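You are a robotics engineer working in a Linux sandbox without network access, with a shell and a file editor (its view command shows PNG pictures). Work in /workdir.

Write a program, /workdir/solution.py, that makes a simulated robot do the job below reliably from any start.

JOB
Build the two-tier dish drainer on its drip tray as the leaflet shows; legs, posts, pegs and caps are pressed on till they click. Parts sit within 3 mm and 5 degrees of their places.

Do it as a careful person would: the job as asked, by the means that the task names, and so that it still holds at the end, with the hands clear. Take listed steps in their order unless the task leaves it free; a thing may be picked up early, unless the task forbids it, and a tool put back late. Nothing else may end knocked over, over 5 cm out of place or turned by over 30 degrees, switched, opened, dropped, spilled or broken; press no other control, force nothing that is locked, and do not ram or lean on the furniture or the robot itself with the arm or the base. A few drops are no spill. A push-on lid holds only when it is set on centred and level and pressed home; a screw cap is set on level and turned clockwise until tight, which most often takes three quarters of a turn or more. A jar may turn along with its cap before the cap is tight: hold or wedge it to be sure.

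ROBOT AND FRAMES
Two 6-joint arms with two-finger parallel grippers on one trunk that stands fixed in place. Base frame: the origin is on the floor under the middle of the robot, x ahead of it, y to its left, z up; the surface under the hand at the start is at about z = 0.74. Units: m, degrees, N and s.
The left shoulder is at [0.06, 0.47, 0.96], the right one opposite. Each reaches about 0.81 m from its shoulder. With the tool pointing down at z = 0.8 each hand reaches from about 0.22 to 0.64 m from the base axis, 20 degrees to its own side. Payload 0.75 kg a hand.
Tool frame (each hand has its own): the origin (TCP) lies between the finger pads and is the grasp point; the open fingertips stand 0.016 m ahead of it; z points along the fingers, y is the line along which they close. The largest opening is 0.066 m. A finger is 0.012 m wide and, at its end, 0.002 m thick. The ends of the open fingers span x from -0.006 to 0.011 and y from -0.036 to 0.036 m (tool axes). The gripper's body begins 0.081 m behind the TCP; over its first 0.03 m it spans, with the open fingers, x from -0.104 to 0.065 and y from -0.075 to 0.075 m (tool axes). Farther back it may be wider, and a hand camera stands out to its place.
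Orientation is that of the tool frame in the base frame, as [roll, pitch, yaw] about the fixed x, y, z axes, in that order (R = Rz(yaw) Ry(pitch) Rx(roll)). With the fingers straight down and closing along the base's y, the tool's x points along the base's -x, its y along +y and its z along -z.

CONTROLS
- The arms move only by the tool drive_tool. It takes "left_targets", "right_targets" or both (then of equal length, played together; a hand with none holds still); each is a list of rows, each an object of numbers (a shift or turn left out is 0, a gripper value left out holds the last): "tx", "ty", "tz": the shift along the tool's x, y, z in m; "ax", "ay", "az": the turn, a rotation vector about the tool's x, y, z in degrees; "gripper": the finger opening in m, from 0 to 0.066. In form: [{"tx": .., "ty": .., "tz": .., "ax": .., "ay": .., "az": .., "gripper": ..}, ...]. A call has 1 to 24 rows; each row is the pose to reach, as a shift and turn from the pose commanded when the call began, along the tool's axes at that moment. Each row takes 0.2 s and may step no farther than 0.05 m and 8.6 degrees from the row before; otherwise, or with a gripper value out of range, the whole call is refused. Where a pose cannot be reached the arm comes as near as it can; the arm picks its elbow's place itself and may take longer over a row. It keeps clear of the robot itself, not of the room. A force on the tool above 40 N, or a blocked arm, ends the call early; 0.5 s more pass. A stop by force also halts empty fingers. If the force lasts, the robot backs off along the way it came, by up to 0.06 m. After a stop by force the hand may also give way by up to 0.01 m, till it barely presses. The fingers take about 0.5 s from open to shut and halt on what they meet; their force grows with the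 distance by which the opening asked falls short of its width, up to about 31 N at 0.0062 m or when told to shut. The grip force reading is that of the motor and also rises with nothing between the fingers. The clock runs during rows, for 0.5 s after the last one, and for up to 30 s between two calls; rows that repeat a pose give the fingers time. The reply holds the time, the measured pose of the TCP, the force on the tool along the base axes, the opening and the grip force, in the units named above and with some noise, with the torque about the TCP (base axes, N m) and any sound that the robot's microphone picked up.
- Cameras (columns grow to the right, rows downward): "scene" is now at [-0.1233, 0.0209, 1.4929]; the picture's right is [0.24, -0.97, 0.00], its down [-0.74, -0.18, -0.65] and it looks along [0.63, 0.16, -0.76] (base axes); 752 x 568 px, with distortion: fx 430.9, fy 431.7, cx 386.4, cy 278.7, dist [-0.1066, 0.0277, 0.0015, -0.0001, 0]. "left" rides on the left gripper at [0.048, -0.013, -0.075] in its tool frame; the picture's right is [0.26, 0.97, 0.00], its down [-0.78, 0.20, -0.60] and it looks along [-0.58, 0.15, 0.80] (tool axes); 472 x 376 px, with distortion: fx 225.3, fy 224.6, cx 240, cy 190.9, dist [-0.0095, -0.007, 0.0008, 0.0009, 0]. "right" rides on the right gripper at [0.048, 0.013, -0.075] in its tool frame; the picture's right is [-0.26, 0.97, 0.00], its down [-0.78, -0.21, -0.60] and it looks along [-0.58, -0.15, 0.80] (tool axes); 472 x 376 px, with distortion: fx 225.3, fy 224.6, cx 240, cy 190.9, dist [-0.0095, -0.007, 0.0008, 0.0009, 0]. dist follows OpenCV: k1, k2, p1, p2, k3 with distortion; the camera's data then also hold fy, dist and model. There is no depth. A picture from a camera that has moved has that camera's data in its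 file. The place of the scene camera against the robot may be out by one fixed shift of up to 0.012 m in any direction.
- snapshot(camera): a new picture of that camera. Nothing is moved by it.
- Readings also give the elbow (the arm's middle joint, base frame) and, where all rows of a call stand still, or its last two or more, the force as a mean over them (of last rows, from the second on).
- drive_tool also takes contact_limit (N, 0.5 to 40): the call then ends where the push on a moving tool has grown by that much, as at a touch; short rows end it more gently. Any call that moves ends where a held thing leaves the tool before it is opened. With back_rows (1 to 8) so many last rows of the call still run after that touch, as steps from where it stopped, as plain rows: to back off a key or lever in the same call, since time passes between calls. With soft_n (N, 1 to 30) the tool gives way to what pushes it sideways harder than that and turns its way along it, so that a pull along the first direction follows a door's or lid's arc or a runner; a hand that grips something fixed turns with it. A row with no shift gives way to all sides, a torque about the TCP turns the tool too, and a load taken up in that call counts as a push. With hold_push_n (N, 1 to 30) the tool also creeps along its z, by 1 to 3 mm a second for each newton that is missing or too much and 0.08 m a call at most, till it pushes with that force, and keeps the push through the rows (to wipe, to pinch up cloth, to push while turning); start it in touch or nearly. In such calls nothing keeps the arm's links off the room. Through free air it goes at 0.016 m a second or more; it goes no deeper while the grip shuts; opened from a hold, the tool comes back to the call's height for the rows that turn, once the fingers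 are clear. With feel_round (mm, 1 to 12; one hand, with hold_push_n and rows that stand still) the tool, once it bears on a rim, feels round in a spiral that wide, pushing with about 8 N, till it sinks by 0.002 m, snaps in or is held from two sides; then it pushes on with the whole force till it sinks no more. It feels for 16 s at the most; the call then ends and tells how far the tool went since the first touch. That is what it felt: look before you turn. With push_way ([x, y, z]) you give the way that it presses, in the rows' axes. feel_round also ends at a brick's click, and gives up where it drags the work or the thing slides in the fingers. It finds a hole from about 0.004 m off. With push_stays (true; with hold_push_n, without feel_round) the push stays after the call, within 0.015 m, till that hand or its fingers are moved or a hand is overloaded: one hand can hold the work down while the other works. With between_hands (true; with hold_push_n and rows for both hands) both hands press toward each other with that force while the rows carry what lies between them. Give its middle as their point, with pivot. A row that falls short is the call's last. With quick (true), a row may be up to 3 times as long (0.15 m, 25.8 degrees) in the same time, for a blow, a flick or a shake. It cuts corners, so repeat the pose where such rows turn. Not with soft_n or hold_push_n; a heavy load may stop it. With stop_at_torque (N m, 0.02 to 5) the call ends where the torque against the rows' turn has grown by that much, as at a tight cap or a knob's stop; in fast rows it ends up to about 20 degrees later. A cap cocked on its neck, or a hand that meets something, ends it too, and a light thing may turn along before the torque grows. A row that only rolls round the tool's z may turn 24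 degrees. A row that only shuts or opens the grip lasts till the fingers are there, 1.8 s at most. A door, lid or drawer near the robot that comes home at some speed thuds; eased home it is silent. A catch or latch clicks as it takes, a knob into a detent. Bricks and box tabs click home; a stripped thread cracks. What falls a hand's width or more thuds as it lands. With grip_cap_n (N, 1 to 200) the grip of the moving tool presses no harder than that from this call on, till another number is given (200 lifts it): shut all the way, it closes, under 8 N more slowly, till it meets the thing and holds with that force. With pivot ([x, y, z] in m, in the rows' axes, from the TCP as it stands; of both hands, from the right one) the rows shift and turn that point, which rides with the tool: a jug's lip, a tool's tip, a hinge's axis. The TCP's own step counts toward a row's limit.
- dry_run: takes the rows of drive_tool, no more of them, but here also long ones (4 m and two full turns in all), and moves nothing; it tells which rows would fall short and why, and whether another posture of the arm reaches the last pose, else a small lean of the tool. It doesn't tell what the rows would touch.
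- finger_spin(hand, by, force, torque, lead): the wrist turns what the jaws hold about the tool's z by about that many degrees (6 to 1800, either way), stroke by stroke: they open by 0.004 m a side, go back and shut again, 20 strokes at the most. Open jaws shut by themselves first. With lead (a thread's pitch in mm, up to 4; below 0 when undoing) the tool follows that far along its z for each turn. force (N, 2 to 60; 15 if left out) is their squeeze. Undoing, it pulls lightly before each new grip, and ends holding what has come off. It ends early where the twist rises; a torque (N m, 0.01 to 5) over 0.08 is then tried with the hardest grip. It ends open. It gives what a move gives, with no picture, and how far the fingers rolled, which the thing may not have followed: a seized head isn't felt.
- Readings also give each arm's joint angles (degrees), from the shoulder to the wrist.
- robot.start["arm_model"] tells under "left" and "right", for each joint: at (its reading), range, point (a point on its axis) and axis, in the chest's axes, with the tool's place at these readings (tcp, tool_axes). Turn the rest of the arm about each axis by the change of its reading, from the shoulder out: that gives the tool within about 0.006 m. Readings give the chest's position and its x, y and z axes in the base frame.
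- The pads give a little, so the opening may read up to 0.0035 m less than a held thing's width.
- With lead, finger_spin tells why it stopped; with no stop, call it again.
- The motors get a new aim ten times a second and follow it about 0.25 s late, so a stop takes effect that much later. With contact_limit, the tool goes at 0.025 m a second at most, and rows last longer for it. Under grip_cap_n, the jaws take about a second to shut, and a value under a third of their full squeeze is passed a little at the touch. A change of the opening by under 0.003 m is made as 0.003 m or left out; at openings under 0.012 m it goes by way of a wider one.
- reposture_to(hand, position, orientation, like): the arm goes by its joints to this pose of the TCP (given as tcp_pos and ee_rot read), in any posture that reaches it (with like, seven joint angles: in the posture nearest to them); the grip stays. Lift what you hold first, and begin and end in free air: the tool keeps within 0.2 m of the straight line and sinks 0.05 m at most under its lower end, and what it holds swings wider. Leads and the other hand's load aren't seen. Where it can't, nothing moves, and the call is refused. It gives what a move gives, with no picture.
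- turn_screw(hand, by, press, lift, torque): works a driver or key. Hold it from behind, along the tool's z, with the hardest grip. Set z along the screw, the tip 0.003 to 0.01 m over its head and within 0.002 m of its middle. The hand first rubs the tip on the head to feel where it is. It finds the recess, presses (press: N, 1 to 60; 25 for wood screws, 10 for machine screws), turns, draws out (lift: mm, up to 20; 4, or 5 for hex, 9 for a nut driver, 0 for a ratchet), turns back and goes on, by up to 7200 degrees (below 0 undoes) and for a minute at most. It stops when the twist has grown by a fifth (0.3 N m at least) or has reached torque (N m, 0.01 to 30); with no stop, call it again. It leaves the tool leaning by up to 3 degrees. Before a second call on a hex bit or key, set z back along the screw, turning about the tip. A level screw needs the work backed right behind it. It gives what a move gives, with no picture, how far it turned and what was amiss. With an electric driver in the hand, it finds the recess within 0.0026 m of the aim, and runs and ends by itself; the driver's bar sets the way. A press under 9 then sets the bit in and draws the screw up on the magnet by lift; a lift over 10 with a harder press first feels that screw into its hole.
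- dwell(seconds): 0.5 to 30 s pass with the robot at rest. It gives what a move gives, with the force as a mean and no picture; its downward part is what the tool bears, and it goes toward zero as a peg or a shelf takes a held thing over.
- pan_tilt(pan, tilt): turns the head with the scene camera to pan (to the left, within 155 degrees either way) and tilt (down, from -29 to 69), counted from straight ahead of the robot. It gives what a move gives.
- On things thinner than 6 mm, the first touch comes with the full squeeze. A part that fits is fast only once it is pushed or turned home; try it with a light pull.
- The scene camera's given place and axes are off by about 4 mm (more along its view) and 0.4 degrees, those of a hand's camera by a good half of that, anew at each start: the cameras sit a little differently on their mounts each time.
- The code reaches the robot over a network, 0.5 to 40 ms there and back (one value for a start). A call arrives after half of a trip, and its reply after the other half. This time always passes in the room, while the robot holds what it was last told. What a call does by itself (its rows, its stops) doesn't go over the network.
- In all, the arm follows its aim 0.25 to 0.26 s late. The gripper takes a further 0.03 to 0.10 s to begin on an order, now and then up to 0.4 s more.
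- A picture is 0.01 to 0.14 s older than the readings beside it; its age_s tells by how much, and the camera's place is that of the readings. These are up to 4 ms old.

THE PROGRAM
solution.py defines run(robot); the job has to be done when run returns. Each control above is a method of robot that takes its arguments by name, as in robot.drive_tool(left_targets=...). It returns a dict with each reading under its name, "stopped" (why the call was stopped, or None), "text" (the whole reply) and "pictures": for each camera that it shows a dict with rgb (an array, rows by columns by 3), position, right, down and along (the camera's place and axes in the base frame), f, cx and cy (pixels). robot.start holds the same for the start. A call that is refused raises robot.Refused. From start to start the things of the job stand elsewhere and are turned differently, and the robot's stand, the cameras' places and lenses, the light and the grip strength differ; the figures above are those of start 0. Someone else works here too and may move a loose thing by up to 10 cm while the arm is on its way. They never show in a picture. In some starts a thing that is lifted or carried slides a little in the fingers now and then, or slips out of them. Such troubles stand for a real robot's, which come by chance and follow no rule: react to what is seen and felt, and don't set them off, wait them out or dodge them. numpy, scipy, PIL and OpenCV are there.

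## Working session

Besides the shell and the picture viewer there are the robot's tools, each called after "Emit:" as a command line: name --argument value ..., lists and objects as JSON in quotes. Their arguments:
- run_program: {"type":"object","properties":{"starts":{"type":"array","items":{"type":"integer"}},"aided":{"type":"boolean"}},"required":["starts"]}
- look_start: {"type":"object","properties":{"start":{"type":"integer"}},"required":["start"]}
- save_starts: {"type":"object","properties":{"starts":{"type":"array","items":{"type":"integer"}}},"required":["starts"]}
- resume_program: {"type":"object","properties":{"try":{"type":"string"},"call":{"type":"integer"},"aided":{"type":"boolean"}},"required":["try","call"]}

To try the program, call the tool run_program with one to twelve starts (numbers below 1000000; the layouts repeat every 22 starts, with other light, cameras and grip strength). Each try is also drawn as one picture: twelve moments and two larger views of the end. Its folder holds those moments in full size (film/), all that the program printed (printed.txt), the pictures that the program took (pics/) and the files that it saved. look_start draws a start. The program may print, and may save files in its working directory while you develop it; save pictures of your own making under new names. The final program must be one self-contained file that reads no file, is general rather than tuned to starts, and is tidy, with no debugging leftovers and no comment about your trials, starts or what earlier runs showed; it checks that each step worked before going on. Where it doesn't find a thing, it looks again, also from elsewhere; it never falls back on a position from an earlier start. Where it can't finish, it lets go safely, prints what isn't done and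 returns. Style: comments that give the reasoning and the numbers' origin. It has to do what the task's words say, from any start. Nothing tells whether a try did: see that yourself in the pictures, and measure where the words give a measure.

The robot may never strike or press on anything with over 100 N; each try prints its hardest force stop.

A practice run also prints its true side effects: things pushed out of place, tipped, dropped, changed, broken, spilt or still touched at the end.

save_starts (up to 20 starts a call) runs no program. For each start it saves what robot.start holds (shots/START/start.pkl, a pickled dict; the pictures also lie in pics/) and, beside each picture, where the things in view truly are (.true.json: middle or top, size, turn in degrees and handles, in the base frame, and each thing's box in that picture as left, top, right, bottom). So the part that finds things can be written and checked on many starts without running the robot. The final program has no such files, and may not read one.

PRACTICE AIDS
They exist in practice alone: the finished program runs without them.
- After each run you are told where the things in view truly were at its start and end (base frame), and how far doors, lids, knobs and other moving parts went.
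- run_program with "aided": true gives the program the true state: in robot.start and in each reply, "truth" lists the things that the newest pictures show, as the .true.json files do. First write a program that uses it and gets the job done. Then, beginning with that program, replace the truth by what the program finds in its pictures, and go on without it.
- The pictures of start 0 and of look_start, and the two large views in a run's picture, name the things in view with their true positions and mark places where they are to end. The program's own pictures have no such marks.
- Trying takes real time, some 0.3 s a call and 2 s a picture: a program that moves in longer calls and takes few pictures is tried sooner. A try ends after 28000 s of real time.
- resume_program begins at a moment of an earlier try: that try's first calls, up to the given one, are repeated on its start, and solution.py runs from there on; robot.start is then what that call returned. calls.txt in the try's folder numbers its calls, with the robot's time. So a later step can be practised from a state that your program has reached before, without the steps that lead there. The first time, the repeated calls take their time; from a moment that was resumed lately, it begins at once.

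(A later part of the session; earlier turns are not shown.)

```bash
cd /workdir; cat src/h_search.py src/i_plans.py
```

```text
# ---------------------------------------------------------------- finding things by colour

BOARD = 8 * MM   # the posts come standing on a board this thick
STANDING = ("post", "cap", "cup")   # how the parts come; legs and pegs come lying
FLOORS = {"tray": TRAY_FLOOR * MM, "plate tier": 20 * MM, "glass tier": 5 * MM}   # where a fallen part lies
DIP = {"peg": 4.5, "cup": -2.4}   # degrees by which a tapered part's axis sinks when it lies


def ramp(x, zero, one):
    return np.clip((x - zero) / (one - zero), 0, 1)


def colours(view):
    """How much each pixel looks like each kind of thing (0 to 1).

    Colours count as logarithms of ratios to the wooden table's, which takes out the camera's
    cast and the light's strength. Against it, red and blue are at (-0.12, 0.21) in greys, at
    (-0.26, 0.29) in the blue parts and at (-0.4, 0.12) in the green table; a paler camera shrinks all alike.
    """
    rgb = cv2.GaussianBlur(view.rgb.astype(np.float32), (0, 0), 0.5) + 12
    r, g, b = np.moveaxis(rgb, 2, 0)
    warm = (r > 1.05 * g) & (r < 1.35 * g) & (b < 0.88 * g) & (b > 0.6 * g) & (g > 80)
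    ratio = np.log(rgb / (np.median(rgb[warm], 0) if warm.mean() > 0.02 else np.float32([198, 171, 136])))
    red, light, blue = ratio[..., 0] - ratio[..., 1], ratio[..., 1], ratio[..., 2] - ratio[..., 1]
    teal = ramp(red + blue, -0.2, -0.5) * ramp(red, -0.1, -0.3)
    bluish = ramp(red + 0.72 * blue, 0.01, -0.035) * ramp(blue + 0.4 * red, 0.05, 0.12)
    grey = ramp(blue, 0.06, 0.15) * ramp(red, -0.32, -0.22) * ramp(red, 0.15, 0.0)
    warm = ramp(np.abs(blue), 0.13, 0.08) * ramp(red, -0.12, -0.07) * ramp(red, 0.4, 0.3)
    paint = {"peg": ramp(blue, -0.15, -0.42) * ramp(red, 0.35, 0.2), "cap": teal, "post": bluish * (1 - teal),
             "leg": ramp(light, -0.15, -0.6) * np.maximum(grey, ramp(light, -0.8, -1.1)) * (1 - teal) * (1 - 0.6 * bluish),
             "tray": grey, "glass tier": grey * ramp(light, -0.5, -0.1),
             "wood": warm * ramp(light, -1.3, -1.0),
             "green": ramp(np.abs(red + 0.4), 0.2, 0.15) * ramp(blue, 0.22, 0.17) * ramp(light, -0.8, -0.6)}
    paint["cup"], paint["plate tier"] = paint["cap"], paint["post"]
    for kind in ("plate tier", "glass tier"):   # the table shows between the slats
        paint[kind] = cv2.morphologyEx(paint[kind], cv2.MORPH_CLOSE, np.ones((7, 7), np.uint8))
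    return paint


def is_round(kind):
    return not len(SHAPES[kind].boxes)


def at_rest(kind, R, floor=TABLE):
    """The pose with this orientation that stands on the floor, with its middle over the origin."""
    shape = SHAPES[kind]
    middle = R @ (shape.low + shape.high) / 2
    return pose((-middle[0], -middle[1], floor - (shape.corners @ R[2]).min()), R)


def attitudes(kind, step=15):
    """The ways in which a part can rest, the usual one first; each with its yaws, `step` degrees apart."""
    if not is_round(kind):
        return [turn("z", np.arange(0, 180, step))]
    standing, lying = np.eye(3)[None], turn("z", np.arange(0, 360, step)) @ turn("y", 90 + DIP.get(kind, 0))
    return [standing, lying] if kind in STANDING else [lying, standing]


def reversed_of(thing):
    """The same outline, end for end."""
    R = turn("z", 180) @ thing.pose[:3, :3]
    return Thing(thing.kind, pose(thing.middle - R @ (thing.shape.low + thing.shape.high) / 2, R))


def about(thing_pose, point, shift, degrees):
    """Covariance, in a thing's own axes, of deviations (mm) along the outer axes about an outer point."""
    return spread_of(np.multiply(shift, MM), degrees, inv(thing_pose) @ pose(point))


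def blockers(view, things):
    return [(t.shape, inv(view.pose) @ t.pose) for t in things
            if angle(t.middle - view.pose[:3, 3], view.pose[:3, 2]) < 75 or not is_round(t.kind)]


def silhouette(view, thing, margin=0):
    """(window of the picture, share of each pixel in it that the thing covers); drawn three times as fine."""
    T = inv(view.pose) @ thing.pose
    pieces = [view.project(apply(T, piece)) for piece in
              (thing.shape.pieces if is_round(thing.kind) else [thing.shape.corners])]
    size = view.free.shape[::-1]
    low = np.clip(np.vstack(pieces).min(0) - margin - 1, 0, np.subtract(size, 1)).astype(int)
    high = np.clip(np.vstack(pieces).max(0) + margin + 2, low + 1, size).astype(int)
    fine = np.zeros(3 * (high - low)[::-1], np.uint8)
    for piece in pieces:
        cv2.fillConvexPoly(fine, cv2.convexHull(np.clip(3 * (piece - low) + 1, -9000, 9000).round().astype(np.int32)), 255)
    cover = cv2.resize(fine, tuple(high - low), interpolation=cv2.INTER_AREA).astype(np.float32) / 255
    return np.s_[low[1]:high[1], low[0]:high[0]], cover


def covered(view, things, margin):
    """The pixels that these things may cover."""
    mask = np.zeros(view.free.shape, np.uint8)
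    for thing in things:
        if apply(inv(view.pose), thing.middle)[2] > 0.02:
            window, cover = silhouette(view, thing)
            mask[window] |= cover > 0.3
    return cv2.dilate(mask, np.ones((2 * margin + 1,) * 2, np.uint8)) > 0


def stencil(view, thing):
    """Weights that give the mean inside a thing's outline less the mean on a band round it."""
    band = max(2, int(view.focal[0] * 6 * MM / length(thing.middle - view.pose[:3, 3])))
    window, inside = silhouette(view, thing, band + 1)
    ring = cv2.dilate(inside, np.ones((2 * band + 1,) * 2, np.uint8)) - inside
    return window, inside / max(inside.sum(), 1), ring / max(ring.sum(), 1)


class Search:
    """Looks for parts in one picture: by colour and outline first, then by their edges."""

    def __init__(self, view):
        self.view, self.paint = view, colours(view)

    def likeness(self, thing, hidden):
        """(share in sight, its colour inside less that round it, share of table round it)."""
        window, inside, ring = stencil(self.view, thing)
        seen, paint = ~hidden[window] & (self.view.free[window] > 0), self.paint[thing.kind][window]
        table = np.maximum(self.paint["wood"][window], 0.6 * self.paint["green"][window])
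        inside, ring = inside * seen, ring * seen
        mean = lambda values, weights: (values * weights).sum() / (weights.sum() + 1e-3)
        return inside.sum(), mean(paint, inside) - mean(paint, ring), mean(table, ring)

    def patches(self, kind, hidden, floor, allowed):
        """For each patch of this kind's colour and each attitude: (attitude, thing that fits it best)."""
        view, shape = self.view, SHAPES[kind]
        paint = self.paint[kind] * ~hidden * view.free
        scale = view.focal[0] / max(1.3 * (view.pose[2, 3] - floor), 0.1)   # pixels per metre, roughly
        width, reach = scale * 2 * shape.high[1], int(scale * 0.4 * (shape.high - shape.low).max()) + 3
        blurred = cv2.GaussianBlur(paint, (0, 0), width / 3)
        v, u = np.nonzero((blurred > 0.15) & (blurred == cv2.dilate(blurred, np.ones((int(width) | 1,) * 2, np.uint8))))
        # What is hidden speaks neither for nor much against a part.
        padded = cv2.copyMakeBorder(np.where(hidden | (view.free == 0), np.float32(0.3), paint), *[reach] * 4,
                                    cv2.BORDER_CONSTANT, value=0.3)

        def put(R, pixel):
            T = at_rest(kind, R, floor + BOARD * (kind == "post" and R[2, 2] > 0.9 and floor == TABLE))
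            return Thing(kind, shifted(T, view.on_level(pixel, Thing(kind, T).middle[2])[0] * (1, 1, 0)))

        def matched(R, pixel):
            (rows, columns), inside, ring = stencil(view, put(R, pixel))
            scores = cv2.matchTemplate(padded[rows.start:rows.stop + 2 * reach, columns.start:columns.stop + 2 * reach],
                                       inside - ring, cv2.TM_CCORR)
            # The outline has to keep the patch's own pixel inside, or it would jump to a neighbour.
            u, v = pixel - (columns.start, rows.start)
            keeps = np.pad(inside, reach)[v:v + 2 * reach + 1, u:u + 2 * reach + 1][::-1, ::-1] > 0
            _, score, _, where = cv2.minMaxLoc(scores, keeps.astype(np.uint8))
            return score, put(R, pixel + where - reach)

        peaks = [p for p in np.c_[u, v][np.argsort(-blurred[v, u])] if allowed(put(np.eye(3), p).middle)]
        return [(i, max((matched(R, peak) for R in yaws), key=lambda m: m[0])[1])
                for peak in peaks[:40] for i, yaws in enumerate(attitudes(kind))]

    def refit(self, thing, others, shift, yaw, rise=0.8):
        """(share of its edges found, thing) for one that may be off by so much (mm, degrees) or end for end."""
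        view, hidden, fitted = self.view, covered(self.view, others, 1), []
        for way in [thing] + [reversed_of(thing)] * bool(thing.pose[2, 2] < 0.5 or thing.kind == "tray"):
            spread = about(way.pose, way.middle, (shift, shift, rise), (0.5, 0.5, yaw))
            fit = view.fit([(way.shape, np.eye(4))], inv(view.pose) @ way.pose, spread, blockers(view, others))
            seen = Thing(way.kind, view.pose @ fit.pose)
            fitted.append((fit.share + 2 * self.likeness(seen, hidden)[1] + way.lead, fit.share, seen))
        score, share, seen = max(fitted, key=lambda f: f[0])
        seen.lead = score - min(f[0] for f in fitted)
        return share, seen

    def misses(self, thing, others):
        """Whether the thing's place is in sight and does not show it."""
        seen, colour, _ = self.likeness(thing, covered(self.view, others, 1))
        return seen > 0.6 and colour < 0.2

    def candidates(self, kind, count, known, doubted, support):
        """[(score, thing)] for parts of this kind that rest on the table (support None), the tray or a tier."""
        floor = TABLE if support is None else support.pose[2, 3] + FLOORS[support.kind]
        above = [t for t in known if support is None or (t is not support and t.middle[2] > floor)]
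        hidden = covered(self.view, above, 1)

        def allowed(point):
            if support is None:
                return EDGE - 0.02 < point[0] < 0.93 and abs(point[1]) < 0.8
            return (np.abs(apply(inv(support.pose), point)) < support.shape.high)[:2].all()

        def merit(thing, attitude):
            seen, colour, table = self.likeness(thing, hidden)
            # Posts and tiers may stand before anything; small things before a leaflet are its drawings.
            fits = ramp(table, 0.25, 0.6) if support is None and kind in ("leg", "cap", "peg") else 1
            doubts = sum(t.kind == kind and length(t.middle - thing.middle) < 0.012 for t in doubted)
            # From one side a standing part looks much like one that lies pointing away: the usual way wins.
            return colour * fits * ramp(seen, 0, 0.4) - 0.2 * attitude - 0.25 * doubts

        rated = [(merit(thing, i), i, thing) for i, thing in self.patches(kind, hidden, floor, allowed)]
        tried, fitted = [], []
        for score, attitude, thing in sorted(rated, key=lambda r: -r[0]):
            if score > 0.1 and len(tried) < 2 * count + 2 and all(length(thing.middle - t) > 0.008 for t in tried):
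                tried.append(thing.middle)
                share, thing = self.refit(thing, above, 3 if is_round(kind) else 9, 6)
                # The studs and shadows of a support lend edges, and nothing lies inside another thing.
                sunk = World(known).distance(apply(thing.pose, SKINS[kind])).min() < -4 * MM
                fitted.append((merit(thing, attitude) + share - 0.1 * (support is not None) - 0.2 * sunk, thing))
        return fitted

    def find(self, kind, count, known, doubted=(), supports=()):
        """Up to `count` parts of this kind besides the known things, on the table or on these supports."""
        fitted = [c for support in (None, *supports) for c in self.candidates(kind, count, known, doubted, support)]
        found = []
        for score, thing in sorted(fitted, key=lambda f: -f[0]):
            # True parts score 1 to 1.6, other things up to 0.8.
            if score > 0.87 and len(found) < count and self.likeness(thing, covered(self.view, found, 0))[0] > 0.6:
                found.append(Thing(kind, thing.pose))
        return found


class Clutter:
    """All else on the table (leaflets, towel, other kits), from one picture of the scene camera.

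    The picture has no depth. Wherever it does not show the table, a column is taken to stand,
    as high as the picture allows; 0.34 m at most, which is over the leaflets' tops.
    """
    CELL, LOW, SIZE = 0.008, np.array([0.2, -0.9, TABLE]), (90, 226, 50)

    def __init__(self, search, things):
        view, paint = search.view, search.paint
        explained = covered(view, things, 2) | (view.free == 0)
        odd = (np.maximum(paint["wood"], paint["green"]) < 0.4) & ~explained
        # Blurred rims and the seam between the tables drop out; a leaflet's drawings are filled in.
        odd = ndimage.binary_closing(ndimage.binary_opening(odd, np.ones((5, 5))), np.ones((13, 13)))
        cells = self.LOW + self.CELL * np.moveaxis(np.indices(self.SIZE), 0, -1)
        u, v = np.moveaxis(view.project(apply(inv(view.pose), cells.reshape(-1, 3))), -1, 0)

        def at(picture):
            return ndimage.map_coordinates(np.uint8(picture), [v, u], order=0).reshape(self.SIZE) > 0

        on_table = cells[..., 0, 0] > EDGE + 0.02
        heights = np.cumprod(at(odd | explained), 2).sum(2) * self.CELL * at(odd)[..., 0] * on_table
        # A leaflet goes on behind a cup that hides its foot.
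        heights = np.minimum(ndimage.grey_closing(heights, (1, 11)), 0.34)
        for post in things:
            if post.kind == "post":   # their board is the table's colour; it is 0.045 m wide, the posts 0.058 m apart
                heights = np.maximum(heights, BOARD * (length((cells[:, :, 0] - post.middle)[..., :2]) < 0.036))
        solid = cells[..., 2] - TABLE < 1.01 * heights[..., None]
        self.gaps = np.minimum(ndimage.distance_transform_edt(~solid) * self.CELL, FAR)
        self.bare = at((paint["wood"] > 0.4) | explained)[..., 0] & (cells[..., 0, 0] > EDGE)

    def distance(self, points):
        cells = np.maximum((points - self.LOW) / self.CELL, (-9, -9, 0)).T
        return ndimage.map_coordinates(self.gaps, cells, order=1, cval=FAR) - 1 * MM

    def over_wood(self, points):
        return ndimage.map_coordinates(np.uint8(self.bare), ((points - self.LOW) / self.CELL).T[:2], order=0) > 0
# ---------------------------------------------------------------- planning

def seats(points, z):
    return [pose(np.array([x, y, z]) * MM) for x, y in points]


RACK = CORNERS + (RACK_X, 0)
LOWER_Z = STUD_SEAT + LEG_RISE
UPPER_Z = LOWER_Z + TIER_RISE + POST_RISE
# The leaflet's steps 2 to 8, each with its seats in the tray's frame.
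STEPS = {
    "leg": seats(RACK, STUD_SEAT), "plate tier": seats([(RACK_X, 0)], LOWER_Z), "cup": seats([(RING_X, 0)], TRAY_FLOOR),
    "post": seats(RACK, LOWER_Z + TIER_RISE), "glass tier": seats([(RACK_X, 0)], UPPER_Z),
    "peg": seats([(RACK_X + k * PEG_PITCH, 0) for k in (-1, 0, 1)], UPPER_Z + PEG_SEAT),
    "cap": seats(RACK, UPPER_Z + TIER_RISE + 0.8),
}
PRESSED = ("leg", "post", "peg", "cap")
ENTRY = 12.6 * MM   # spigots, and the cup's ring, rise this far over their seats
AWKWARD = 3.8   # a grasp that costs this much has a millimetre or a few degrees to spare
REGRASP = 6.0   # what it costs to put a part down and take it anew, against about 3 for a fair grasp


def holds(arms, world, kind, T, pressing=False):
    """The cost of each hold (an arm with a grasp) on a part at T."""
    return np.concatenate([options(arm, world, kind, T, pressing).min(1) for arm in arms])


def free_places(world, kind):
    """[(cost, pose)] for resting a part on the open table; the more room round it, the cheaper."""
    ways = np.concatenate(attitudes(kind, 30 if is_round(kind) else 15)[:1 if kind in ("cap", "cup") else 2])
    pitch, least = (0.05, 0.025) if is_round(kind) else (0.03, 0.01)
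    spots = grid(np.arange(0.28, 0.65, pitch), np.arange(-0.6, 0.61, pitch), [0])
    places = []
    for R in ways:
        T = shifted(at_rest(kind, R), spots)
        points = apply(T, SKINS[kind][::1 if is_round(kind) else 3])
        flat = points.reshape(-1, 3)
        room = (world.distance(flat) * world.clutter.over_wood(flat)).reshape(points.shape[:2]).min(1)
        # A standing post falls over easily, and what falls near the table's edge may roll off.
        risks = 3 * (kind == "post" and R[2, 2] > 0.9) + is_round(kind) * 0.06 / (spots[:, 0] - EDGE)
        places += [(0.04 / r + risk, P) for r, risk, P in zip(room, risks, T) if r > least]
    return places


class Transfer:
    """Finds the ways to bring a loose thing somewhere else, if need be by way of places on the table."""

    def __init__(self, arms, world, thing):
        self.arms, self.world, self.thing, self.grasps = arms, world.without(thing), thing, GRASPS[thing.kind]
        self.own = np.concatenate([self.grasps.costs + arm.mishaps[thing.kind] for arm in arms])
        self.first = self.own + holds(arms, self.world, thing.kind, thing.pose)

    def hold(self, h):
        return self.arms[h // len(self.grasps.costs)], h % len(self.grasps.costs)

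    def aside(self, future, helps=lambda thing: True):
        """One move to a place where the thing `helps` and is easy to take again in the `future` world, or None."""
        kind, own = self.thing.kind, np.tile(self.grasps.costs - self.grasps.costs.min(), len(self.arms))
        both = self.world.plus(t for t in future.without(self.thing).things if t not in self.world.things)
        rated = []
        for cost, T in free_places(both, kind) if np.isfinite(self.first.min()) else ():
            rough = holds(self.arms, None, kind, T)
            cost += length(T[:2, 3] - self.thing.pose[:2, 3]) + (self.first + rough).min() + (own + rough).min()
            rated.append((cost, T))
        for _, T in sorted(rated, key=lambda r: r[0])[:20]:
            costs = self.first + holds(self.arms, self.world, kind, T)
            if np.isfinite(costs.min()) and (own + holds(self.arms, both, kind, T)).min() < AWKWARD - 0.5:
                if helps(Thing(kind, T)):
                    return [(*self.hold(np.argmin(costs)), T)]
        return None

    def twist(self):
        """(arm, two tool poses in the thing's frame, width) that turn a lying thing toward a hand, or None.

        Far out the hand has to lean outward, and cannot take what lies across its way. Wide jaws
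        that close askew turn the thing some way, and the hand then turns it on by some more.
        """
        thing, best = self.thing, (np.inf, None)
        if abs(thing.pose[2, 2]) > 0.5:
            return None
        grasps = inv(pose(thing.middle)) @ thing.pose @ self.grasps.poses.reshape(-1, 4, 4)
        for arm, side, skew, more in itertools.product(self.arms, (1, -1), range(10, 61, 10), (25, 12)):
            first, second = (pose(thing.middle, turn("z", side * by)) @ grasps for by in (skew, skew + more))
            width = min((self.grasps.widths[0] + 0.03 * np.sin(skew * DEG)) / np.cos(skew * DEG), WIDE)
            costs = rate(arm, self.world.plus([thing]), first, width) + rate(arm, self.world, second, width)
            if np.isfinite(costs.min()):   # best if it can then be taken; else the more it points to the arm, the better
                after = second[0] @ inv(self.grasps.poses[0, 0])
                across = abs(wrap(heading(after[:3, 2]) - heading(thing.middle - arm.origin), 180))
                costs += min(holds(self.arms, self.world, thing.kind, after).min(), 12 + across / 10) + (skew - more) / 15
            i = np.argmin(costs)
            if costs[i] < best[0]:
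                best = costs[i], (arm, inv(thing.pose) @ np.array([first[i], second[i]]), width)
        return best[1]

    def way(self, last):
        """[(arm, grasp, place)] to end in a hold with the costs `last`, or None; place None is the goal."""
        kind, count = self.thing.kind, len(self.first)
        if not np.isfinite(self.first.min() + last.min()):
            return None
        if (self.first + last).min() < self.first.min() + last.min() + REGRASP:
            return [(*self.hold(np.argmin(self.first + last)), None)]
        places = free_places(self.world, kind)
        rough = np.array([holds(self.arms, None, kind, T) for _, T in places]).reshape(-1, count)
        near = np.array([cost + length(T[:2, 3] - self.thing.pose[:2, 3]) for cost, T in places])
        # Nodes: start, goal, the holds as first taken, the holds as taken again, the places.
        first, again, rest = np.s_[2:2 + count], np.s_[2 + count:2 + 2 * count], np.s_[2 + 2 * count:]
        costs = np.full((2 + 2 * count + len(places),) * 2, np.inf)
        costs[0, first], costs[first, 1], costs[again, 1] = self.first, last, last
        costs[first, rest] = costs[again, rest] = rough.T + near + REGRASP
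        costs[rest, again] = rough + self.own

        def check(i, j):
            if min(i, j) < 2:
                return costs[i, j]
            h, n = (min(i, j) - 2) % count, max(i, j) - 2 - 2 * count
            arm, k = self.hold(h)
            tools = places[n][1] @ self.grasps.poses[k]
            return costs[i, j] - rough[n, h] + rate(arm, self.world, tools, self.grasps.widths[k]).min()

        nodes = cheapest(costs, check) or []
        return [(*self.hold((h - 2) % count), None if n == 1 else places[n - 2 - 2 * count][1])
                for h, n in zip(nodes[1::2], nodes[2::2])]
```

```bash
cd /workdir; cat src/j_eyes.py
```

```text
# ---------------------------------------------------------------- looking and moving

class Eyes:
    """Keeps the calibration and the things' places up to date, and moves the arms among them."""

    def __init__(self, robot):
        self.robot, self.pan = robot, None
        self.arms = [Arm(robot, "left"), Arm(robot, "right")]
        self.clutter = None
        self.forget()

    def forget(self):
        self.calibration = Calibration(self.arms)
        self.loose = []
        self.doubted = []   # what a closer look did not bear out
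        self.built = []     # these count from the tray

    @property
    def drainer(self):
        return [Thing(part.kind, self.calibration.tray @ part.pose) for part in self.built]

    @property
    def world(self):
        return World(self.loose + self.drainer, self.clutter)

    def missing(self, kind):
        held = [arm.load for arm in self.arms if arm.load is not None]
        return len(STEPS[kind]) - sum(t.kind == kind for t in self.loose + self.built + held)

    def travel(self, arm, goal, opening=None):
        """Takes the arm to these joints, with the other one out of the way."""
        for other in self.arms:
            if other is not arm:
                self.park(other)
        self.drive(arm, goal, opening)

    def drive(self, arm, goal, opening=None):
        """The less room there is, the slower; a load is carried gently."""
        width = arm.opening if opening is None else max(opening, arm.opening)
        for (spare, pace), strays in itertools.product(((0.022, 1.0), (0.010, 0.5), (0.003, 0.25)), (0, 200)):
            way = route(arm, self.world, arm.q, goal, width, spare, strays)
            if way is not None:
                # The arm runs 0.25 s late and would cut corners, so it halts at each.
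                return arm.follow(np.repeat(way, 2, 0)[:-1], opening, min(pace, 1 if arm.load is None else 0.4))
        raise Trouble(f"there is no way for the {arm.name} arm")

    def park(self, arm):
        """Out to the arm's own side, clear of the other arm and of the scene camera's view; a load stays over the table."""
        x, y, outward = (0.2, 0.66, 55) if arm.load is None else (0.4, 0.5, 5)
        goal = arm.joints(pose((x, y * arm.side, 1.05), turn("z", outward * arm.side) @ DOWN))
        if np.abs(arm.q - goal).max() > 8:
            self.drive(arm, goal)

    def viewpoints(self, arm, targets, random):
        """Safe postures from which the hand camera sees one of these points each, from 0.19 to 0.36 m."""
        count, outward = len(targets), heading(targets - arm.origin)
        R = (turn("z", outward + random.uniform(-75, 75, count)) @ turn("y", random.uniform(-55, 5, count))
             @ DOWN @ turn("z", random.uniform(-140, 140, count)))
        # The camera aims with the part of its picture that lies beside the fingers.
        sight = arm.eye[:3, 3] + random.uniform(0.19, 0.36, (count, 1)) * unit((-0.35, 0.1 * arm.side, 1))
        q = arm.joints(pose(targets - (R @ sight[..., None])[..., 0], R))
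        q = q[arm.room(q) > 8]
        return q[(self.world.slack(arm, q, WIDE, coarse=True) > 0.02) & (arm.tool_at(q)[:, 2, 3] > TABLE + 0.1)][:120]

    # ---- the drainer

    def fit_drainer(self, view, camera, play, in_the_way, tries=8):
        """Fits what is built so far to a picture; a fit that agrees with the calibration refines it."""
        expected, _, spread = self.calibration.expect(camera, play)
        fit = view.fit([(part.shape, part.pose) for part in self.built], expected, 2.25 * spread,
                       blockers(view, in_the_way), tries)
        # Right fits find 0.6 to 0.8 of the edges, wrong ones about 0.2.
        fit.good = fit.share > 0.45 and fit.count > 60 and self.calibration.surprise(camera, play, fit) < 45
        if fit.good:
            self.calibration.surprise(camera, play, fit, update=True)
            view.pose = camera()
        return fit

    def see_drainer(self, arm, view):
        """The fit of the drainer in this hand's picture."""
        held = [] if arm.load is None else [Thing(arm.load.kind, arm.tool @ arm.load.pose)]
        return self.fit_drainer(view, lambda: arm.camera, self.calibration.play(arm.tool), self.loose + held,
                                40 if arm.views < 2 else 8)

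    def calibrate(self, arm):
        """Looks at the tray from those postures that tell most about the arm's errors."""
        cal, random = self.calibration, np.random.default_rng(arm.looks)
        q = self.viewpoints(arm, apply(cal.tray, random.uniform(-1, 1, (1500, 3)) * (0.08, 0.03, 0)), random)
        slopes = [cal.slope(lambda: inv(arm.tool_at(r + arm.errors[:6]) @ arm.eye) @ cal.tray)[1] for r in q]
        plays = [cal.play(T) for T in arm.tool_at(q)]
        failed, left = 0, list(range(len(q)))
        while arm.views < VIEWS:
            if failed == 3 or not left:
                self.forget()   # the tray has been moved, or an earlier fit was wrong
                raise Trouble(f"the {arm.name} camera does not find the tray")
            gains = np.array([np.linalg.slogdet(np.eye(6) + np.linalg.solve(plays[i], slopes[i] @ cal.spread @ slopes[i].T))[1]
                              for i in left])
            # Until one picture has been fitted the hand may be centimetres off, so it stays high.
            merit = gains - np.abs(q[left] - arm.q).max(1) / 200 if arm.views else arm.tool_at(q[left])[:, 2, 3]
            self.travel(arm, q[left.pop(np.argmax(merit))], WIDE)
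            good = self.see_drainer(arm, arm.look()).good
            arm.views, failed = arm.views + good, failed + (not good)

    # ---- the table

    def scene(self, pan):
        """A picture of the scene camera, with the arms masked; the drainer is found in it anew."""
        if pan != self.pan:
            self.robot.pan_tilt(pan=pan, tilt=52)   # at this tilt it sees both edges of the table
            self.pan = pan
        view = View(self.robot.snapshot(camera="scene")["pictures"]["scene"])
        given, cal = view.pose, self.calibration
        view.pose = cal.scene_camera(given)
        for arm in self.arms:
            for hull in arm.hulls():
                view.cover(apply(inv(view.pose), hull))

        def fitted():
            return self.fit_drainer(view, lambda: cal.scene_camera(given), spread_of(0.7 * MM, 0.15), self.loose)

        fit = fitted() if self.built else None
        if fit is None or not fit.good and fit.count > 200:
            tray = self.find_tray(view)
            if tray is not None:
                self.built = self.built or [Thing("tray", np.eye(4))]
                cal.place[:] = *tray[:2, 3], heading(tray[:3, 0])
                cal.loosen_tray(0.01, 2)
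                fitted()
        return view

    def find_tray(self, view):
        """The tray's pose: bare by its colour, built upon by a wide search round where it stood."""
        if len(self.built) < 6:
            found = Search(view).find("tray", 1, [])
            return found[0].pose if found else None
        fit = view.fit([(part.shape, part.pose) for part in self.built], inv(view.pose) @ self.calibration.tray,
                       spread_of((0.04, 0.04, 0.001), (0.2, 0.2, 8)), tries=30)
        return view.pose @ fit.pose if fit.share > 0.5 else None

    def take_stock(self, search):
        """Strikes out the loose things that a picture shows to be gone, and looks for all that are missing."""
        self.loose = [t for t in self.loose if not search.misses(t, self.world.without(t).things)]
        things = self.drainer
        # The large and gaudy things come first, so that no dark corner of theirs passes for a leg.
        for kind in ("plate tier", "glass tier", "cup", "post", "peg", "cap", "leg"):
            if self.missing(kind):
                supports = [t for t in things if t.kind in FLOORS and is_round(kind)]   # a part may have fallen on them
                self.loose += search.find(kind, self.missing(kind), self.loose + things, self.doubted, supports)

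    def survey(self):
        """Looks the table over with the arms out of the way, turning the head if something is missing."""
        for arm in self.arms:
            self.park(arm)
        searches = []
        for pan in (0, 25, -25):
            search = Search(self.scene(pan))
            if self.built:
                searches.append(search)
                self.take_stock(search)
                if not any(map(self.missing, STEPS)):
                    break
        if not searches:
            raise Trouble("the tray is not to be seen")
        if len(self.built) == 1:   # later the drainer hides too much
            self.clutter = Clutter(searches[0], self.loose + self.drainer)

    def search_closely(self, looks):
        """Looks for what is missing with the hand cameras, first where the scene camera cannot see."""
        if not any(map(self.missing, STEPS)):
            return
        spots = grid(np.arange(EDGE, 0.8, 0.02), np.arange(-0.7, 0.71, 0.02), [TABLE + 0.01])
        spots = spots[self.world.distance(spots) > 5 * MM]
        tops = [apply(t.pose, grid((-0.1, 0, 0.1), (-0.05, 0.05), [0.03])) for t in self.drainer if t.kind in FLOORS]
        spots = np.vstack([spots] + tops)

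        def in_sight(view, camera):
            seen = view.shows(apply(inv(camera), spots))
            for t in self.world.things:
                seen[seen] = ~t.shape.hides(apply(inv(t.pose), camera[:3, 3]), apply(inv(t.pose), spots[seen]), 3 * MM)
            return seen

        view, choices = self.scene(0), []
        worth = np.where(in_sight(view, view.pose), 1.0, 30.0)
        worth[-sum(map(len, tops)):] = 30.0
        for arm in self.arms:
            random = np.random.default_rng(arm.looks)
            arm.grip(WIDE)
            view = arm.look()
            for q in self.viewpoints(arm, random.choice(spots, 1500, p=worth / worth.sum()), random):
                camera = arm.tool_at(q) @ arm.eye
                choices.append((arm, q, in_sight(view, camera) & (length(spots - camera[:3, 3]) < 0.42)))
        for _ in range(looks):
            if not any(map(self.missing, STEPS)):
                break
            arm, q, seen = max(choices, key=lambda choice: worth @ choice[2])
            worth[seen] /= 10
            self.travel(arm, q)
            self.take_stock(Search(arm.look()))

    # ---- close looks

    def see_loose(self, arm, thing):
        """Finds a loose thing near where it is thought to be."""
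        search = Search(arm.look())
        # A post may stand on its board or beside it, and a fallen part lies on ribs or slats.
        exact = thing.kind != "post" and apply(thing.pose, thing.shape.corners)[:, 2].min() < TABLE + 3 * MM
        share, seen = search.refit(thing, self.world.without(thing).things, 5, 8, 0.8 if exact else 4)
        # Right fits find 0.6 to 0.95 of the edges; a tier that is off by a slat finds half of them.
        if share < (0.48 if is_round(thing.kind) else 0.58) or search.misses(seen, []):
            self.loose.remove(thing)
            self.doubted.append(thing)
            raise Trouble(f"the {thing.kind} is not where it was")
        thing.pose, thing.lead = seen.pose, seen.lead

    def see_load(self, arm, view):
        """Finds the held part, and tells whether it did. Between flat pads it can slide and swivel."""
        load, in_the_way = arm.load, blockers(view, self.drainer)

        def fitted(swivel, slide):
            T = pose(PAD, turn("y", swivel)) @ pose(-PAD) @ load.pose
            spread = about(T, PAD, (slide, 0.7, slide), (1.2, slide + 1, 1.2))
            return view.fit([(load.shape, np.eye(4))], inv(arm.eye) @ T, spread, in_the_way)

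        def merit(other):   # seen from its end, a part fits nearly as well 10 mm farther off
            slid = length(apply(arm.eye @ other.pose @ inv(load.pose), PAD) - PAD)
            return other.share * ramp(other.count, 20, 60) - 0.01 * slid / MM + 0.08 * (other is fit)

        fit = fitted(0, 2)
        if fit.share < 0.65:
            swivels = range(-120, 121, 15) if is_round(load.kind) else (-15, 0, 15)
            fit = max([fit] + [fitted(swivel, 5) for swivel in swivels], key=merit)
        if fit.share > 0.35:
            load.pose = arm.eye @ fit.pose
        return fit.share > 0.35
```

```bash
cd /workdir; cat src/k_hands.py src/l_job.py
```

```text
# ---------------------------------------------------------------- handling

class Hands(Eyes):
    """Takes parts, puts them down and fits them."""

    def best_tool(self, arm, world, tools, width, pressing=False):
        costs = np.minimum(*(rate(arm, world, tools, width, pressing, give) + 8 * give for give in (0, 1)))
        costs += np.nan_to_num(np.abs(arm.joints(tools) - arm.q).max(1)) / 400
        if not np.isfinite(costs.min()):
            raise Trouble(f"the {arm.name} hand has no room")
        return tools[np.argmin(costs)]

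    def clear_of(self, arm, tool, thing):
        """The tool raised until the fingertips are well above the thing."""
        return arm.raised(tool, max(apply(thing.pose, thing.shape.corners)[:, 2].max() + 0.03 - tool[2, 3], HOVER))

    def close_on(self, arm, thing, grasp, width):
        """Looks at a thing from above, and closes the fingers at the best of these poses in its frame."""
        for look in range(4):
            tool = self.best_tool(arm, self.world.without(thing), thing.pose @ grasp, width)
            above = self.clear_of(arm, tool, thing)
            off = to_six(inv(above) @ arm.tool)
            if look and length(off[:3]) < 8 * MM and length(off[3:]) < 6 * DEG:
                break
            self.travel(arm, arm.joints(above), min(width + CLEAR, WIDE))
            self.see_loose(arm, thing)
        arm.settle(shifted(above, -0.008 * UP), 1.4 * MM)
        arm.slide(tool)
        if arm.settle(tool, 1.6 * MM) > 5 * MM:
            raise Trouble(f"the {arm.name} hand does not get down to the {thing.kind}")
        arm.grip(0)
        return tool

    def take(self, arm, thing, k):
        grasps = GRASPS[thing.kind]
        width = grasps.widths[k]
        tool = self.close_on(arm, thing, grasps.poses[k], width)
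        if not max(width - 6 * MM, width / 2) < arm.opening < width + 4 * MM:
            self.let_go(arm, thing, width)
            raise Trouble(f"the fingers did not close on the {thing.kind} as they should")
        # The jaws have squared and centred the part; along them it lies as it lay.
        off = (apply(inv(arm.tool) @ tool, PAD) - PAD) * (1, 0, 1)
        arm.load, arm.source = Thing(thing.kind, shifted(inv(tool) @ thing.pose, off)), thing.pose
        self.loose.remove(thing)
        arm.slide(arm.raised(arm.tool, HOVER))
        self.check_load(arm, arm.look())

    def check_load(self, arm, view):
        if not self.see_load(arm, view):
            raise Trouble(f"the {arm.load.kind} is not seen in the fingers")

    def let_go(self, arm, thing, width):
        arm.load = None
        arm.grip(min(width + CLEAR, WIDE))
        arm.slide(self.clear_of(arm, arm.tool, thing))

    def twist(self, thing, arm, tools, width):
        """Turns a lying thing where it lies; it has to be found anew afterwards."""
        self.close_on(arm, thing, tools[:1], width)
        self.loose.remove(thing)
        arm.slide(shifted(thing.pose @ tools[1], 1 * MM * UP))
        self.let_go(arm, thing, arm.opening + CLEAR)

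    def bring_over(self, arm, T, pressing=False):
        """Carries the load to above pose T; returns the tool's pose for the load at T, and a picture."""
        for _ in range(3):
            held = arm.load.pose
            tools = T @ GRASPS[arm.load.kind].spins @ inv(held)
            tool = self.best_tool(arm, self.world, tools, arm.opening + 1 * MM, pressing)
            self.travel(arm, arm.joints(shifted(tool, HOVER * UP)))
            view = arm.look()
            self.see_load(arm, view)
            if angle(held[:3, 2], arm.load.pose[:3, 2]) < 7:
                return tool, view
        raise Trouble(f"the {arm.load.kind} keeps turning in the fingers")

    def aligned(self, arm, T, near):
        """The tool's pose, nearest to `near`, that has the load at T."""
        load = arm.load.pose
        if is_round(arm.load.kind):
            R = swing(near[:3, :3] @ load[:3, 2], T[:3, 2]) @ near[:3, :3]
            return pose(T[:3, 3] - R @ load[:3, 3], R)
        return min(T @ GRASPS[arm.load.kind].spins @ inv(load), key=lambda tool: length(to_six(inv(near) @ tool)[3:]))

    def put_down(self, arm, T):
        """Rests the load on the table."""
        tool = self.aligned(arm, T, self.bring_over(arm, T)[0])
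        if over_table(tool[None], arm.opening + CLEAR)[0] < -4 * MM:
            raise Trouble(f"the {arm.load.kind} has shifted in the fingers")
        arm.slide(shifted(tool, 5 * MM * UP))
        arm.settle(shifted(tool, 4 * MM * UP), 2 * MM)
        arm.slide(tool, pace=0.12, push=-1.5 * UP)
        self.loose.append(Thing(arm.load.kind, shifted(T, (arm.tool[:3, 3] - tool[:3, 3]) * (1, 1, 0)), lead=0.4))
        self.let_go(arm, self.loose[-1], arm.opening + 1 * MM)

    def put_away(self, arm):
        """Finds a place for the load as it is held now, one from which it is easy to take again."""
        self.see_load(arm, arm.look())
        kind, world, width = arm.load.kind, self.world, arm.opening + 1 * MM
        tools = GRASPS[kind].spins @ inv(arm.load.pose)
        places = [(cost + rate(arm, None, T @ tools, width).min(), T) for cost, T in free_places(world, kind)]
        rated = [(cost + rate(arm, world, T @ tools, width).min() + holds(self.arms, world, kind, T).min(), T)
                 for cost, T in sorted(places, key=lambda p: p[0])[:20]]
        self.put_down(arm, min(rated + [(1e3, arm.source)], key=lambda r: r[0])[1])

    # ---- fitting

    def line_up(self, arm, seat):
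        """Holds the load just over its spigots or ring; returns the seat's pose and the tool's for it."""
        pressed = arm.load.kind in PRESSED
        tool, first = self.bring_over(arm, self.calibration.tray @ seat, pressed)
        tray = self.calibration.tray
        for view, height, within in ((first, ENTRY + 6 * MM, 2 * MM), (None, ENTRY + 2.5 * MM, 0.9 * MM)):
            view = view or arm.look()
            self.check_load(arm, view)
            if pressed and length(apply(inv(arm.load.pose), PAD)[:2]) > 6 * MM:
                raise Trouble(f"the {arm.load.kind} has slid too far in the fingers to be pressed")
            fit = self.see_drainer(arm, view)
            if fit.good:
                tray = view.pose @ fit.pose   # as this hand sees it here, which takes out the last errors
            elif fit.count > 150:
                raise Trouble("the drainer is not where it was")
            tool = self.aligned(arm, tray @ seat, tool)
            if arm.tool[2, 3] > tool[2, 3] + height + 8 * MM:
                arm.slide(shifted(tool, height * UP))
            arm.settle(shifted(tool, height * UP), within, apply(inv(tool), (tray @ seat)[:3, 3]))
        return tray @ seat, tool

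    def height(self, arm, T):
        """How far the load is above pose T; a tier by its highest corner, which is at most twice its middle's height."""
        off = inv(T) @ arm.tool @ arm.load.pose
        if is_round(arm.load.kind):
            return off[2, 3]
        return min(apply(off, np.c_[CORNERS * MM, np.zeros(4)])[:, 2].max(), 2 * off[2, 3])

    def push(self, arm, T, tool, force):
        """Pushes the load toward T. Aimed only a little ahead, the hand is not pulled sideways by the part."""
        ahead = arm.tool[2, 3] - np.clip(self.height(arm, T), 0, 4 * MM)
        arm.slide(shifted(tool, (ahead - tool[2, 3]) * UP), pace=0.15, push=-force * UP)
        if not arm.clicked:
            self.see_load(arm, arm.look())

    def feed(self, arm, T, tool):
        """Lowers the load onto its spigots; returns the tool's pose for which it went on, or None.

        The chamfers catch it from about 1.7 mm off. If it lands on top, it is tried round about.
        """
        for offset in [np.zeros(3), *2 * MM * level(np.array([0, 180, 60, 240, 120, 300]))]:
            aim = shifted(tool, offset)
            if offset.any():
                arm.settle(shifted(aim, (ENTRY + 2.5 * MM) * UP), 1.2 * MM)
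            arm.slide(shifted(aim, (ENTRY - 4 * MM) * UP), pace=0.12)
            for force in (2, 3.5):
                self.push(arm, T, aim, force)
                if self.height(arm, T) < ENTRY - 5 * MM:
                    return aim
            arm.slide(shifted(aim, (ENTRY + 3 * MM) * UP), pace=0.12)
        return None

    def press(self, arm, T, tool):
        """Pushes harder and harder till the load clicks, and tells whether it did; tiers and cup are only set on."""
        pressed = arm.load.kind in PRESSED
        for force in (3, 3, 6, 9, 12, 16, 20, 25, 30) if pressed else (2, 3.5, 5):
            if arm.clicked if pressed else self.height(arm, T) < 1 * MM:
                break
            # A part can turn between the pads, and stays as it leans when it clicks: the hand sets it upright.
            lean = (arm.tool @ arm.load.pose)[:3, 2] * (1, 1, 0)
            if pressed and length(lean) > 1.2 * DEG:
                tool = shifted(tool, -0.8 * lean * max(apply(inv(arm.load.pose), PAD)[2] - 6 * MM, 0))
            elif pressed and force == 3:
                continue
            self.push(arm, T, tool, force)
        arm.follow([arm.q], push=0 * UP)
        return arm.clicked or not pressed

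    def fit_on(self, arm, seat):
        """Sets the load on its seat, presses it home and checks how it sits."""
        kind = arm.load.kind
        for _ in range(2):
            T, tool = self.line_up(arm, seat)
            arm.clicked = False
            entered = self.feed(arm, T, tool)
            if entered is not None and self.press(arm, T, entered):
                break
            arm.slide(arm.raised(tool, HOVER), pace=0.12)
        else:
            raise Trouble(f"the {kind} does not go home")
        self.built.append(Thing(kind, seat))
        self.calibration.loosen_tray(0.4 * MM, 0.1)   # the tray may have given way a little
        self.let_go(arm, Thing(kind, T), arm.opening + 1 * MM)
        self.check_seat(arm)

    def check_seat(self, arm):
        """Measures the last part against the drainer; one that is gone or sits badly counts as loose again."""
        view, part = arm.look(), self.built.pop()
        thing = Thing(part.kind, self.calibration.tray @ part.pose)
        fit = view.fit([(part.shape, np.eye(4))], inv(view.pose) @ thing.pose,
                       spread_of((1.5 * MM, 1.5 * MM, 5 * MM), 2), blockers(view, self.drainer))
        seen = Thing(part.kind, view.pose @ fit.pose)
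        if fit.share < 0.3 and fit.count > 30:
            raise Trouble(f"the {part.kind} has not stayed on its seat")
        # One sleeve on top of its spigot, or the cup on its ring, is 12 mm too high.
        if part.kind not in PRESSED and apply(inv(thing.pose) @ seen.pose, part.shape.corners * (1, 1, 0))[:, 2].max() > 5 * MM:
            self.loose.append(seen)
            raise Trouble(f"the {part.kind} does not sit right")
        self.built.append(part)
# ---------------------------------------------------------------- the job

MOVES, TROUBLES = 12, 30   # so many moves without a part being fitted, or troubles in all, end the work


class Job(Hands):
    """Goes through the leaflet's steps, and decides what is moved where."""

    def __init__(self, robot):
        super().__init__(robot)
        self.prepared = set()   # the steps for which all that they would shut in has been fetched
        self.idle = 0           # moves since a part was last fitted

    def open_seats(self, kind):
        return [seat for seat in STEPS[kind] if not any(part.pose is seat for part in self.built)]

    def world_at(self, kind, filled=False):
        """The world as it will be when the step with this kind of part begins, or with its seats `filled`."""
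        order = list(STEPS)
        earlier = order[:order.index(kind)]
        coming = [Thing(k, self.calibration.tray @ seat) for k in earlier + [kind] * filled for seat in self.open_seats(k)]
        return World([t for t in self.loose if t.kind not in earlier] + self.drainer + coming, self.clutter)

    def move(self, thing, moves, seat=None):
        """Makes the first of these moves; if it fails, grasps like that one cost more from then on."""
        arm, k, place = moves[0]
        try:
            self.take(arm, thing, k)
            if place is None:
                self.fit_on(arm, seat)
                self.idle = 0
            else:
                self.put_down(arm, place)
        except Trouble:
            grasps = GRASPS[thing.kind]
            alike = (np.abs(grasps.leans - grasps.leans[k]) < 10) & (length(grasps.points - grasps.points[k]) < 10)
            arm.mishaps[thing.kind] += 0.8 * alike
            self.loose = [t for t in self.loose if t is not thing]   # it may have been touched, and is found anew
            raise
        return True

    def turn_toward(self, transfer):
        """Turns a lying thing that no hand can take as it lies."""
        twist = transfer.twist()
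        if twist is not None:
            self.twist(transfer.thing, *twist)
            self.survey()
        return twist is not None

    def fetch_early(self, kind):
        """Frees a part that is out of reach, or a later one that the drainer would shut in; false if none."""
        for thing in self.loose:
            future, least = self.world_at(thing.kind), GRASPS[thing.kind].costs.min()
            later = Transfer(self.arms, future, thing).first.min()
            if later - least < AWKWARD:
                continue
            transfer = Transfer(self.arms, self.world, thing)
            moves = transfer.aside(future) if thing.kind != kind and transfer.first.min() < later - 0.5 else None
            if moves:
                return self.move(thing, moves)
            if not np.isfinite(transfer.first.min()) and (
                    self.turn_toward(transfer) or thing.kind != kind and later == np.inf and self.make_room(thing)):
                return True
        self.prepared.add(kind)
        return False

    def fit_next(self, kind):
        """Takes a part of this kind to a seat, or one move on the way there; false if there is no way."""
        world, tray = self.world, self.calibration.tray
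        # The far seats come first: the hands would have to reach them over the near parts.
        seats = sorted(self.open_seats(kind), key=lambda seat: -(tray @ seat)[0, 3])
        transfers = [Transfer(self.arms, world, thing) for thing in self.loose if thing.kind == kind]
        lasts = [holds(self.arms, world, kind, tray @ seat, kind in PRESSED) for seat in seats]
        costs = np.array([[min((t.first + last).min(), t.first.min() + last.min() + 2 * REGRASP, 1e3)
                           for t in transfers] for last in lasts]).reshape(len(seats), -1)
        for j, t in enumerate(transfers):   # so do the parts that the others would shut in
            later = Transfer(self.arms, self.world_at(kind, filled=True), t.thing).first.min()
            costs[:, j] += np.arange(len(seats)) * (min(later, 20) - min(t.first.min(), 20))
        pairs = list(zip(*linear_sum_assignment(costs)))
        for i, j in pairs + [pair for pair in np.ndindex(costs.shape) if pair not in pairs]:
            moves = transfers[j].way(lasts[i])
            if moves:
                return self.move(transfers[j].thing, moves, seats[i])
        return False

    def make_room(self, thing, seat=None):
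        """Moves aside one of the loose things that keep the hands from this one, or from its seat; false if none do."""
        def allows(world):
            if seat is not None:
                return np.isfinite(holds(self.arms, world, thing.kind, self.calibration.tray @ seat, thing.kind in PRESSED).min())
            transfer = Transfer(self.arms, world, thing)
            return np.isfinite(transfer.first.min()) or transfer.twist() is not None

        world, in_the_way = World(self.drainer, self.clutter), []
        if allows(self.world) or not allows(world):
            return False
        for other in self.loose:
            if allows(world.plus([other])):
                world = world.plus([other])
            else:
                in_the_way.append(other)
        for other in in_the_way:
            moves = Transfer(self.arms, self.world, other).aside(self.world, lambda t: allows(world.plus([t])))
            if moves:
                return self.move(other, moves)
        return False

    def advance(self, kind):
        """Makes one move toward the step with this kind of part."""
        self.idle += 1
        known = len(self.loose)
        self.take_stock(Search(self.scene(0)))
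        if len(self.loose) < known or not any(t.kind == kind for t in self.loose):
            self.survey()
            self.search_closely(8)
        blocked = [(t, seat) for t in self.loose if t.kind == kind for seat in [None] + self.open_seats(kind)]
        if not (kind not in self.prepared and self.fetch_early(kind) or self.fit_next(kind)
                or self.fetch_early(kind) or any(self.make_room(*pair) for pair in blocked)):
            self.loose, self.doubted = [t for t in self.loose if t.kind != kind], []   # they are to be found anew
            self.idle += 3
            raise Trouble(f"no {kind} can be brought to its seat")

    def draw_back(self, arm):
        """Lets go of what the fingers have closed on but not lifted, and rises clear of the work."""
        if arm.aim is None:
            arm.reset_aim()
        if arm.load is None and arm.reply[arm.name + "_finger_force"] > 8:
            arm.grip(min(arm.opening + 2 * CLEAR, WIDE))
        if arm.tool[2, 3] < TABLE + 0.27:   # the finished drainer is 0.24 m high
            arm.slide(arm.raised(arm.tool, HOVER))
        if arm.unsure:
            arm.reset_aim()

    def recover(self):
        """From wherever the arms are: hands empty and out of the way, and everything found."""
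        for arm in self.arms:
            self.draw_back(arm)
        self.survey()
        for arm in self.arms:
            if arm.load is not None:
                self.put_away(arm)
        if min(arm.views for arm in self.arms) < VIEWS:
            for arm in self.arms:
                self.calibrate(arm)
            self.loose = []   # with the scene camera calibrated too, everything is found better
            self.survey()
        self.search_closely(4)

    def undone(self):
        return {kind: len(self.open_seats(kind)) for kind in STEPS if self.open_seats(kind)}

    def build(self):
        self.recover()
        while self.undone() and self.idle < MOVES:
            self.advance(next(iter(self.undone())))

    def leave(self, arm):
        """Takes a hand out of the way, empty."""
        self.draw_back(arm)
        if arm.load is not None:
            self.put_away(arm)
        self.park(arm)

    def work(self):
        persist(self.build, TROUBLES)
        for arm in sorted(self.arms, key=lambda arm: arm.load is not None):
            persist(lambda: self.leave(arm), 3)


def persist(action, tries):
    """Begins an action anew after each trouble. A fit or plan that fails in its numbers is one too."""
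    for _ in range(tries):
        try:
            return action()
        except Exception as trouble:
            print(f"Looking the work over: {trouble}")


def run(robot):
    job = Job(robot)
    job.work()
    if job.undone():
        print("Not done: " + ", ".join(f"{count} x {kind}" for kind, count in job.undone().items()))
    else:
        print("The drainer is built: every part was seen on its seat, and all that are pressed on clicked.")
```

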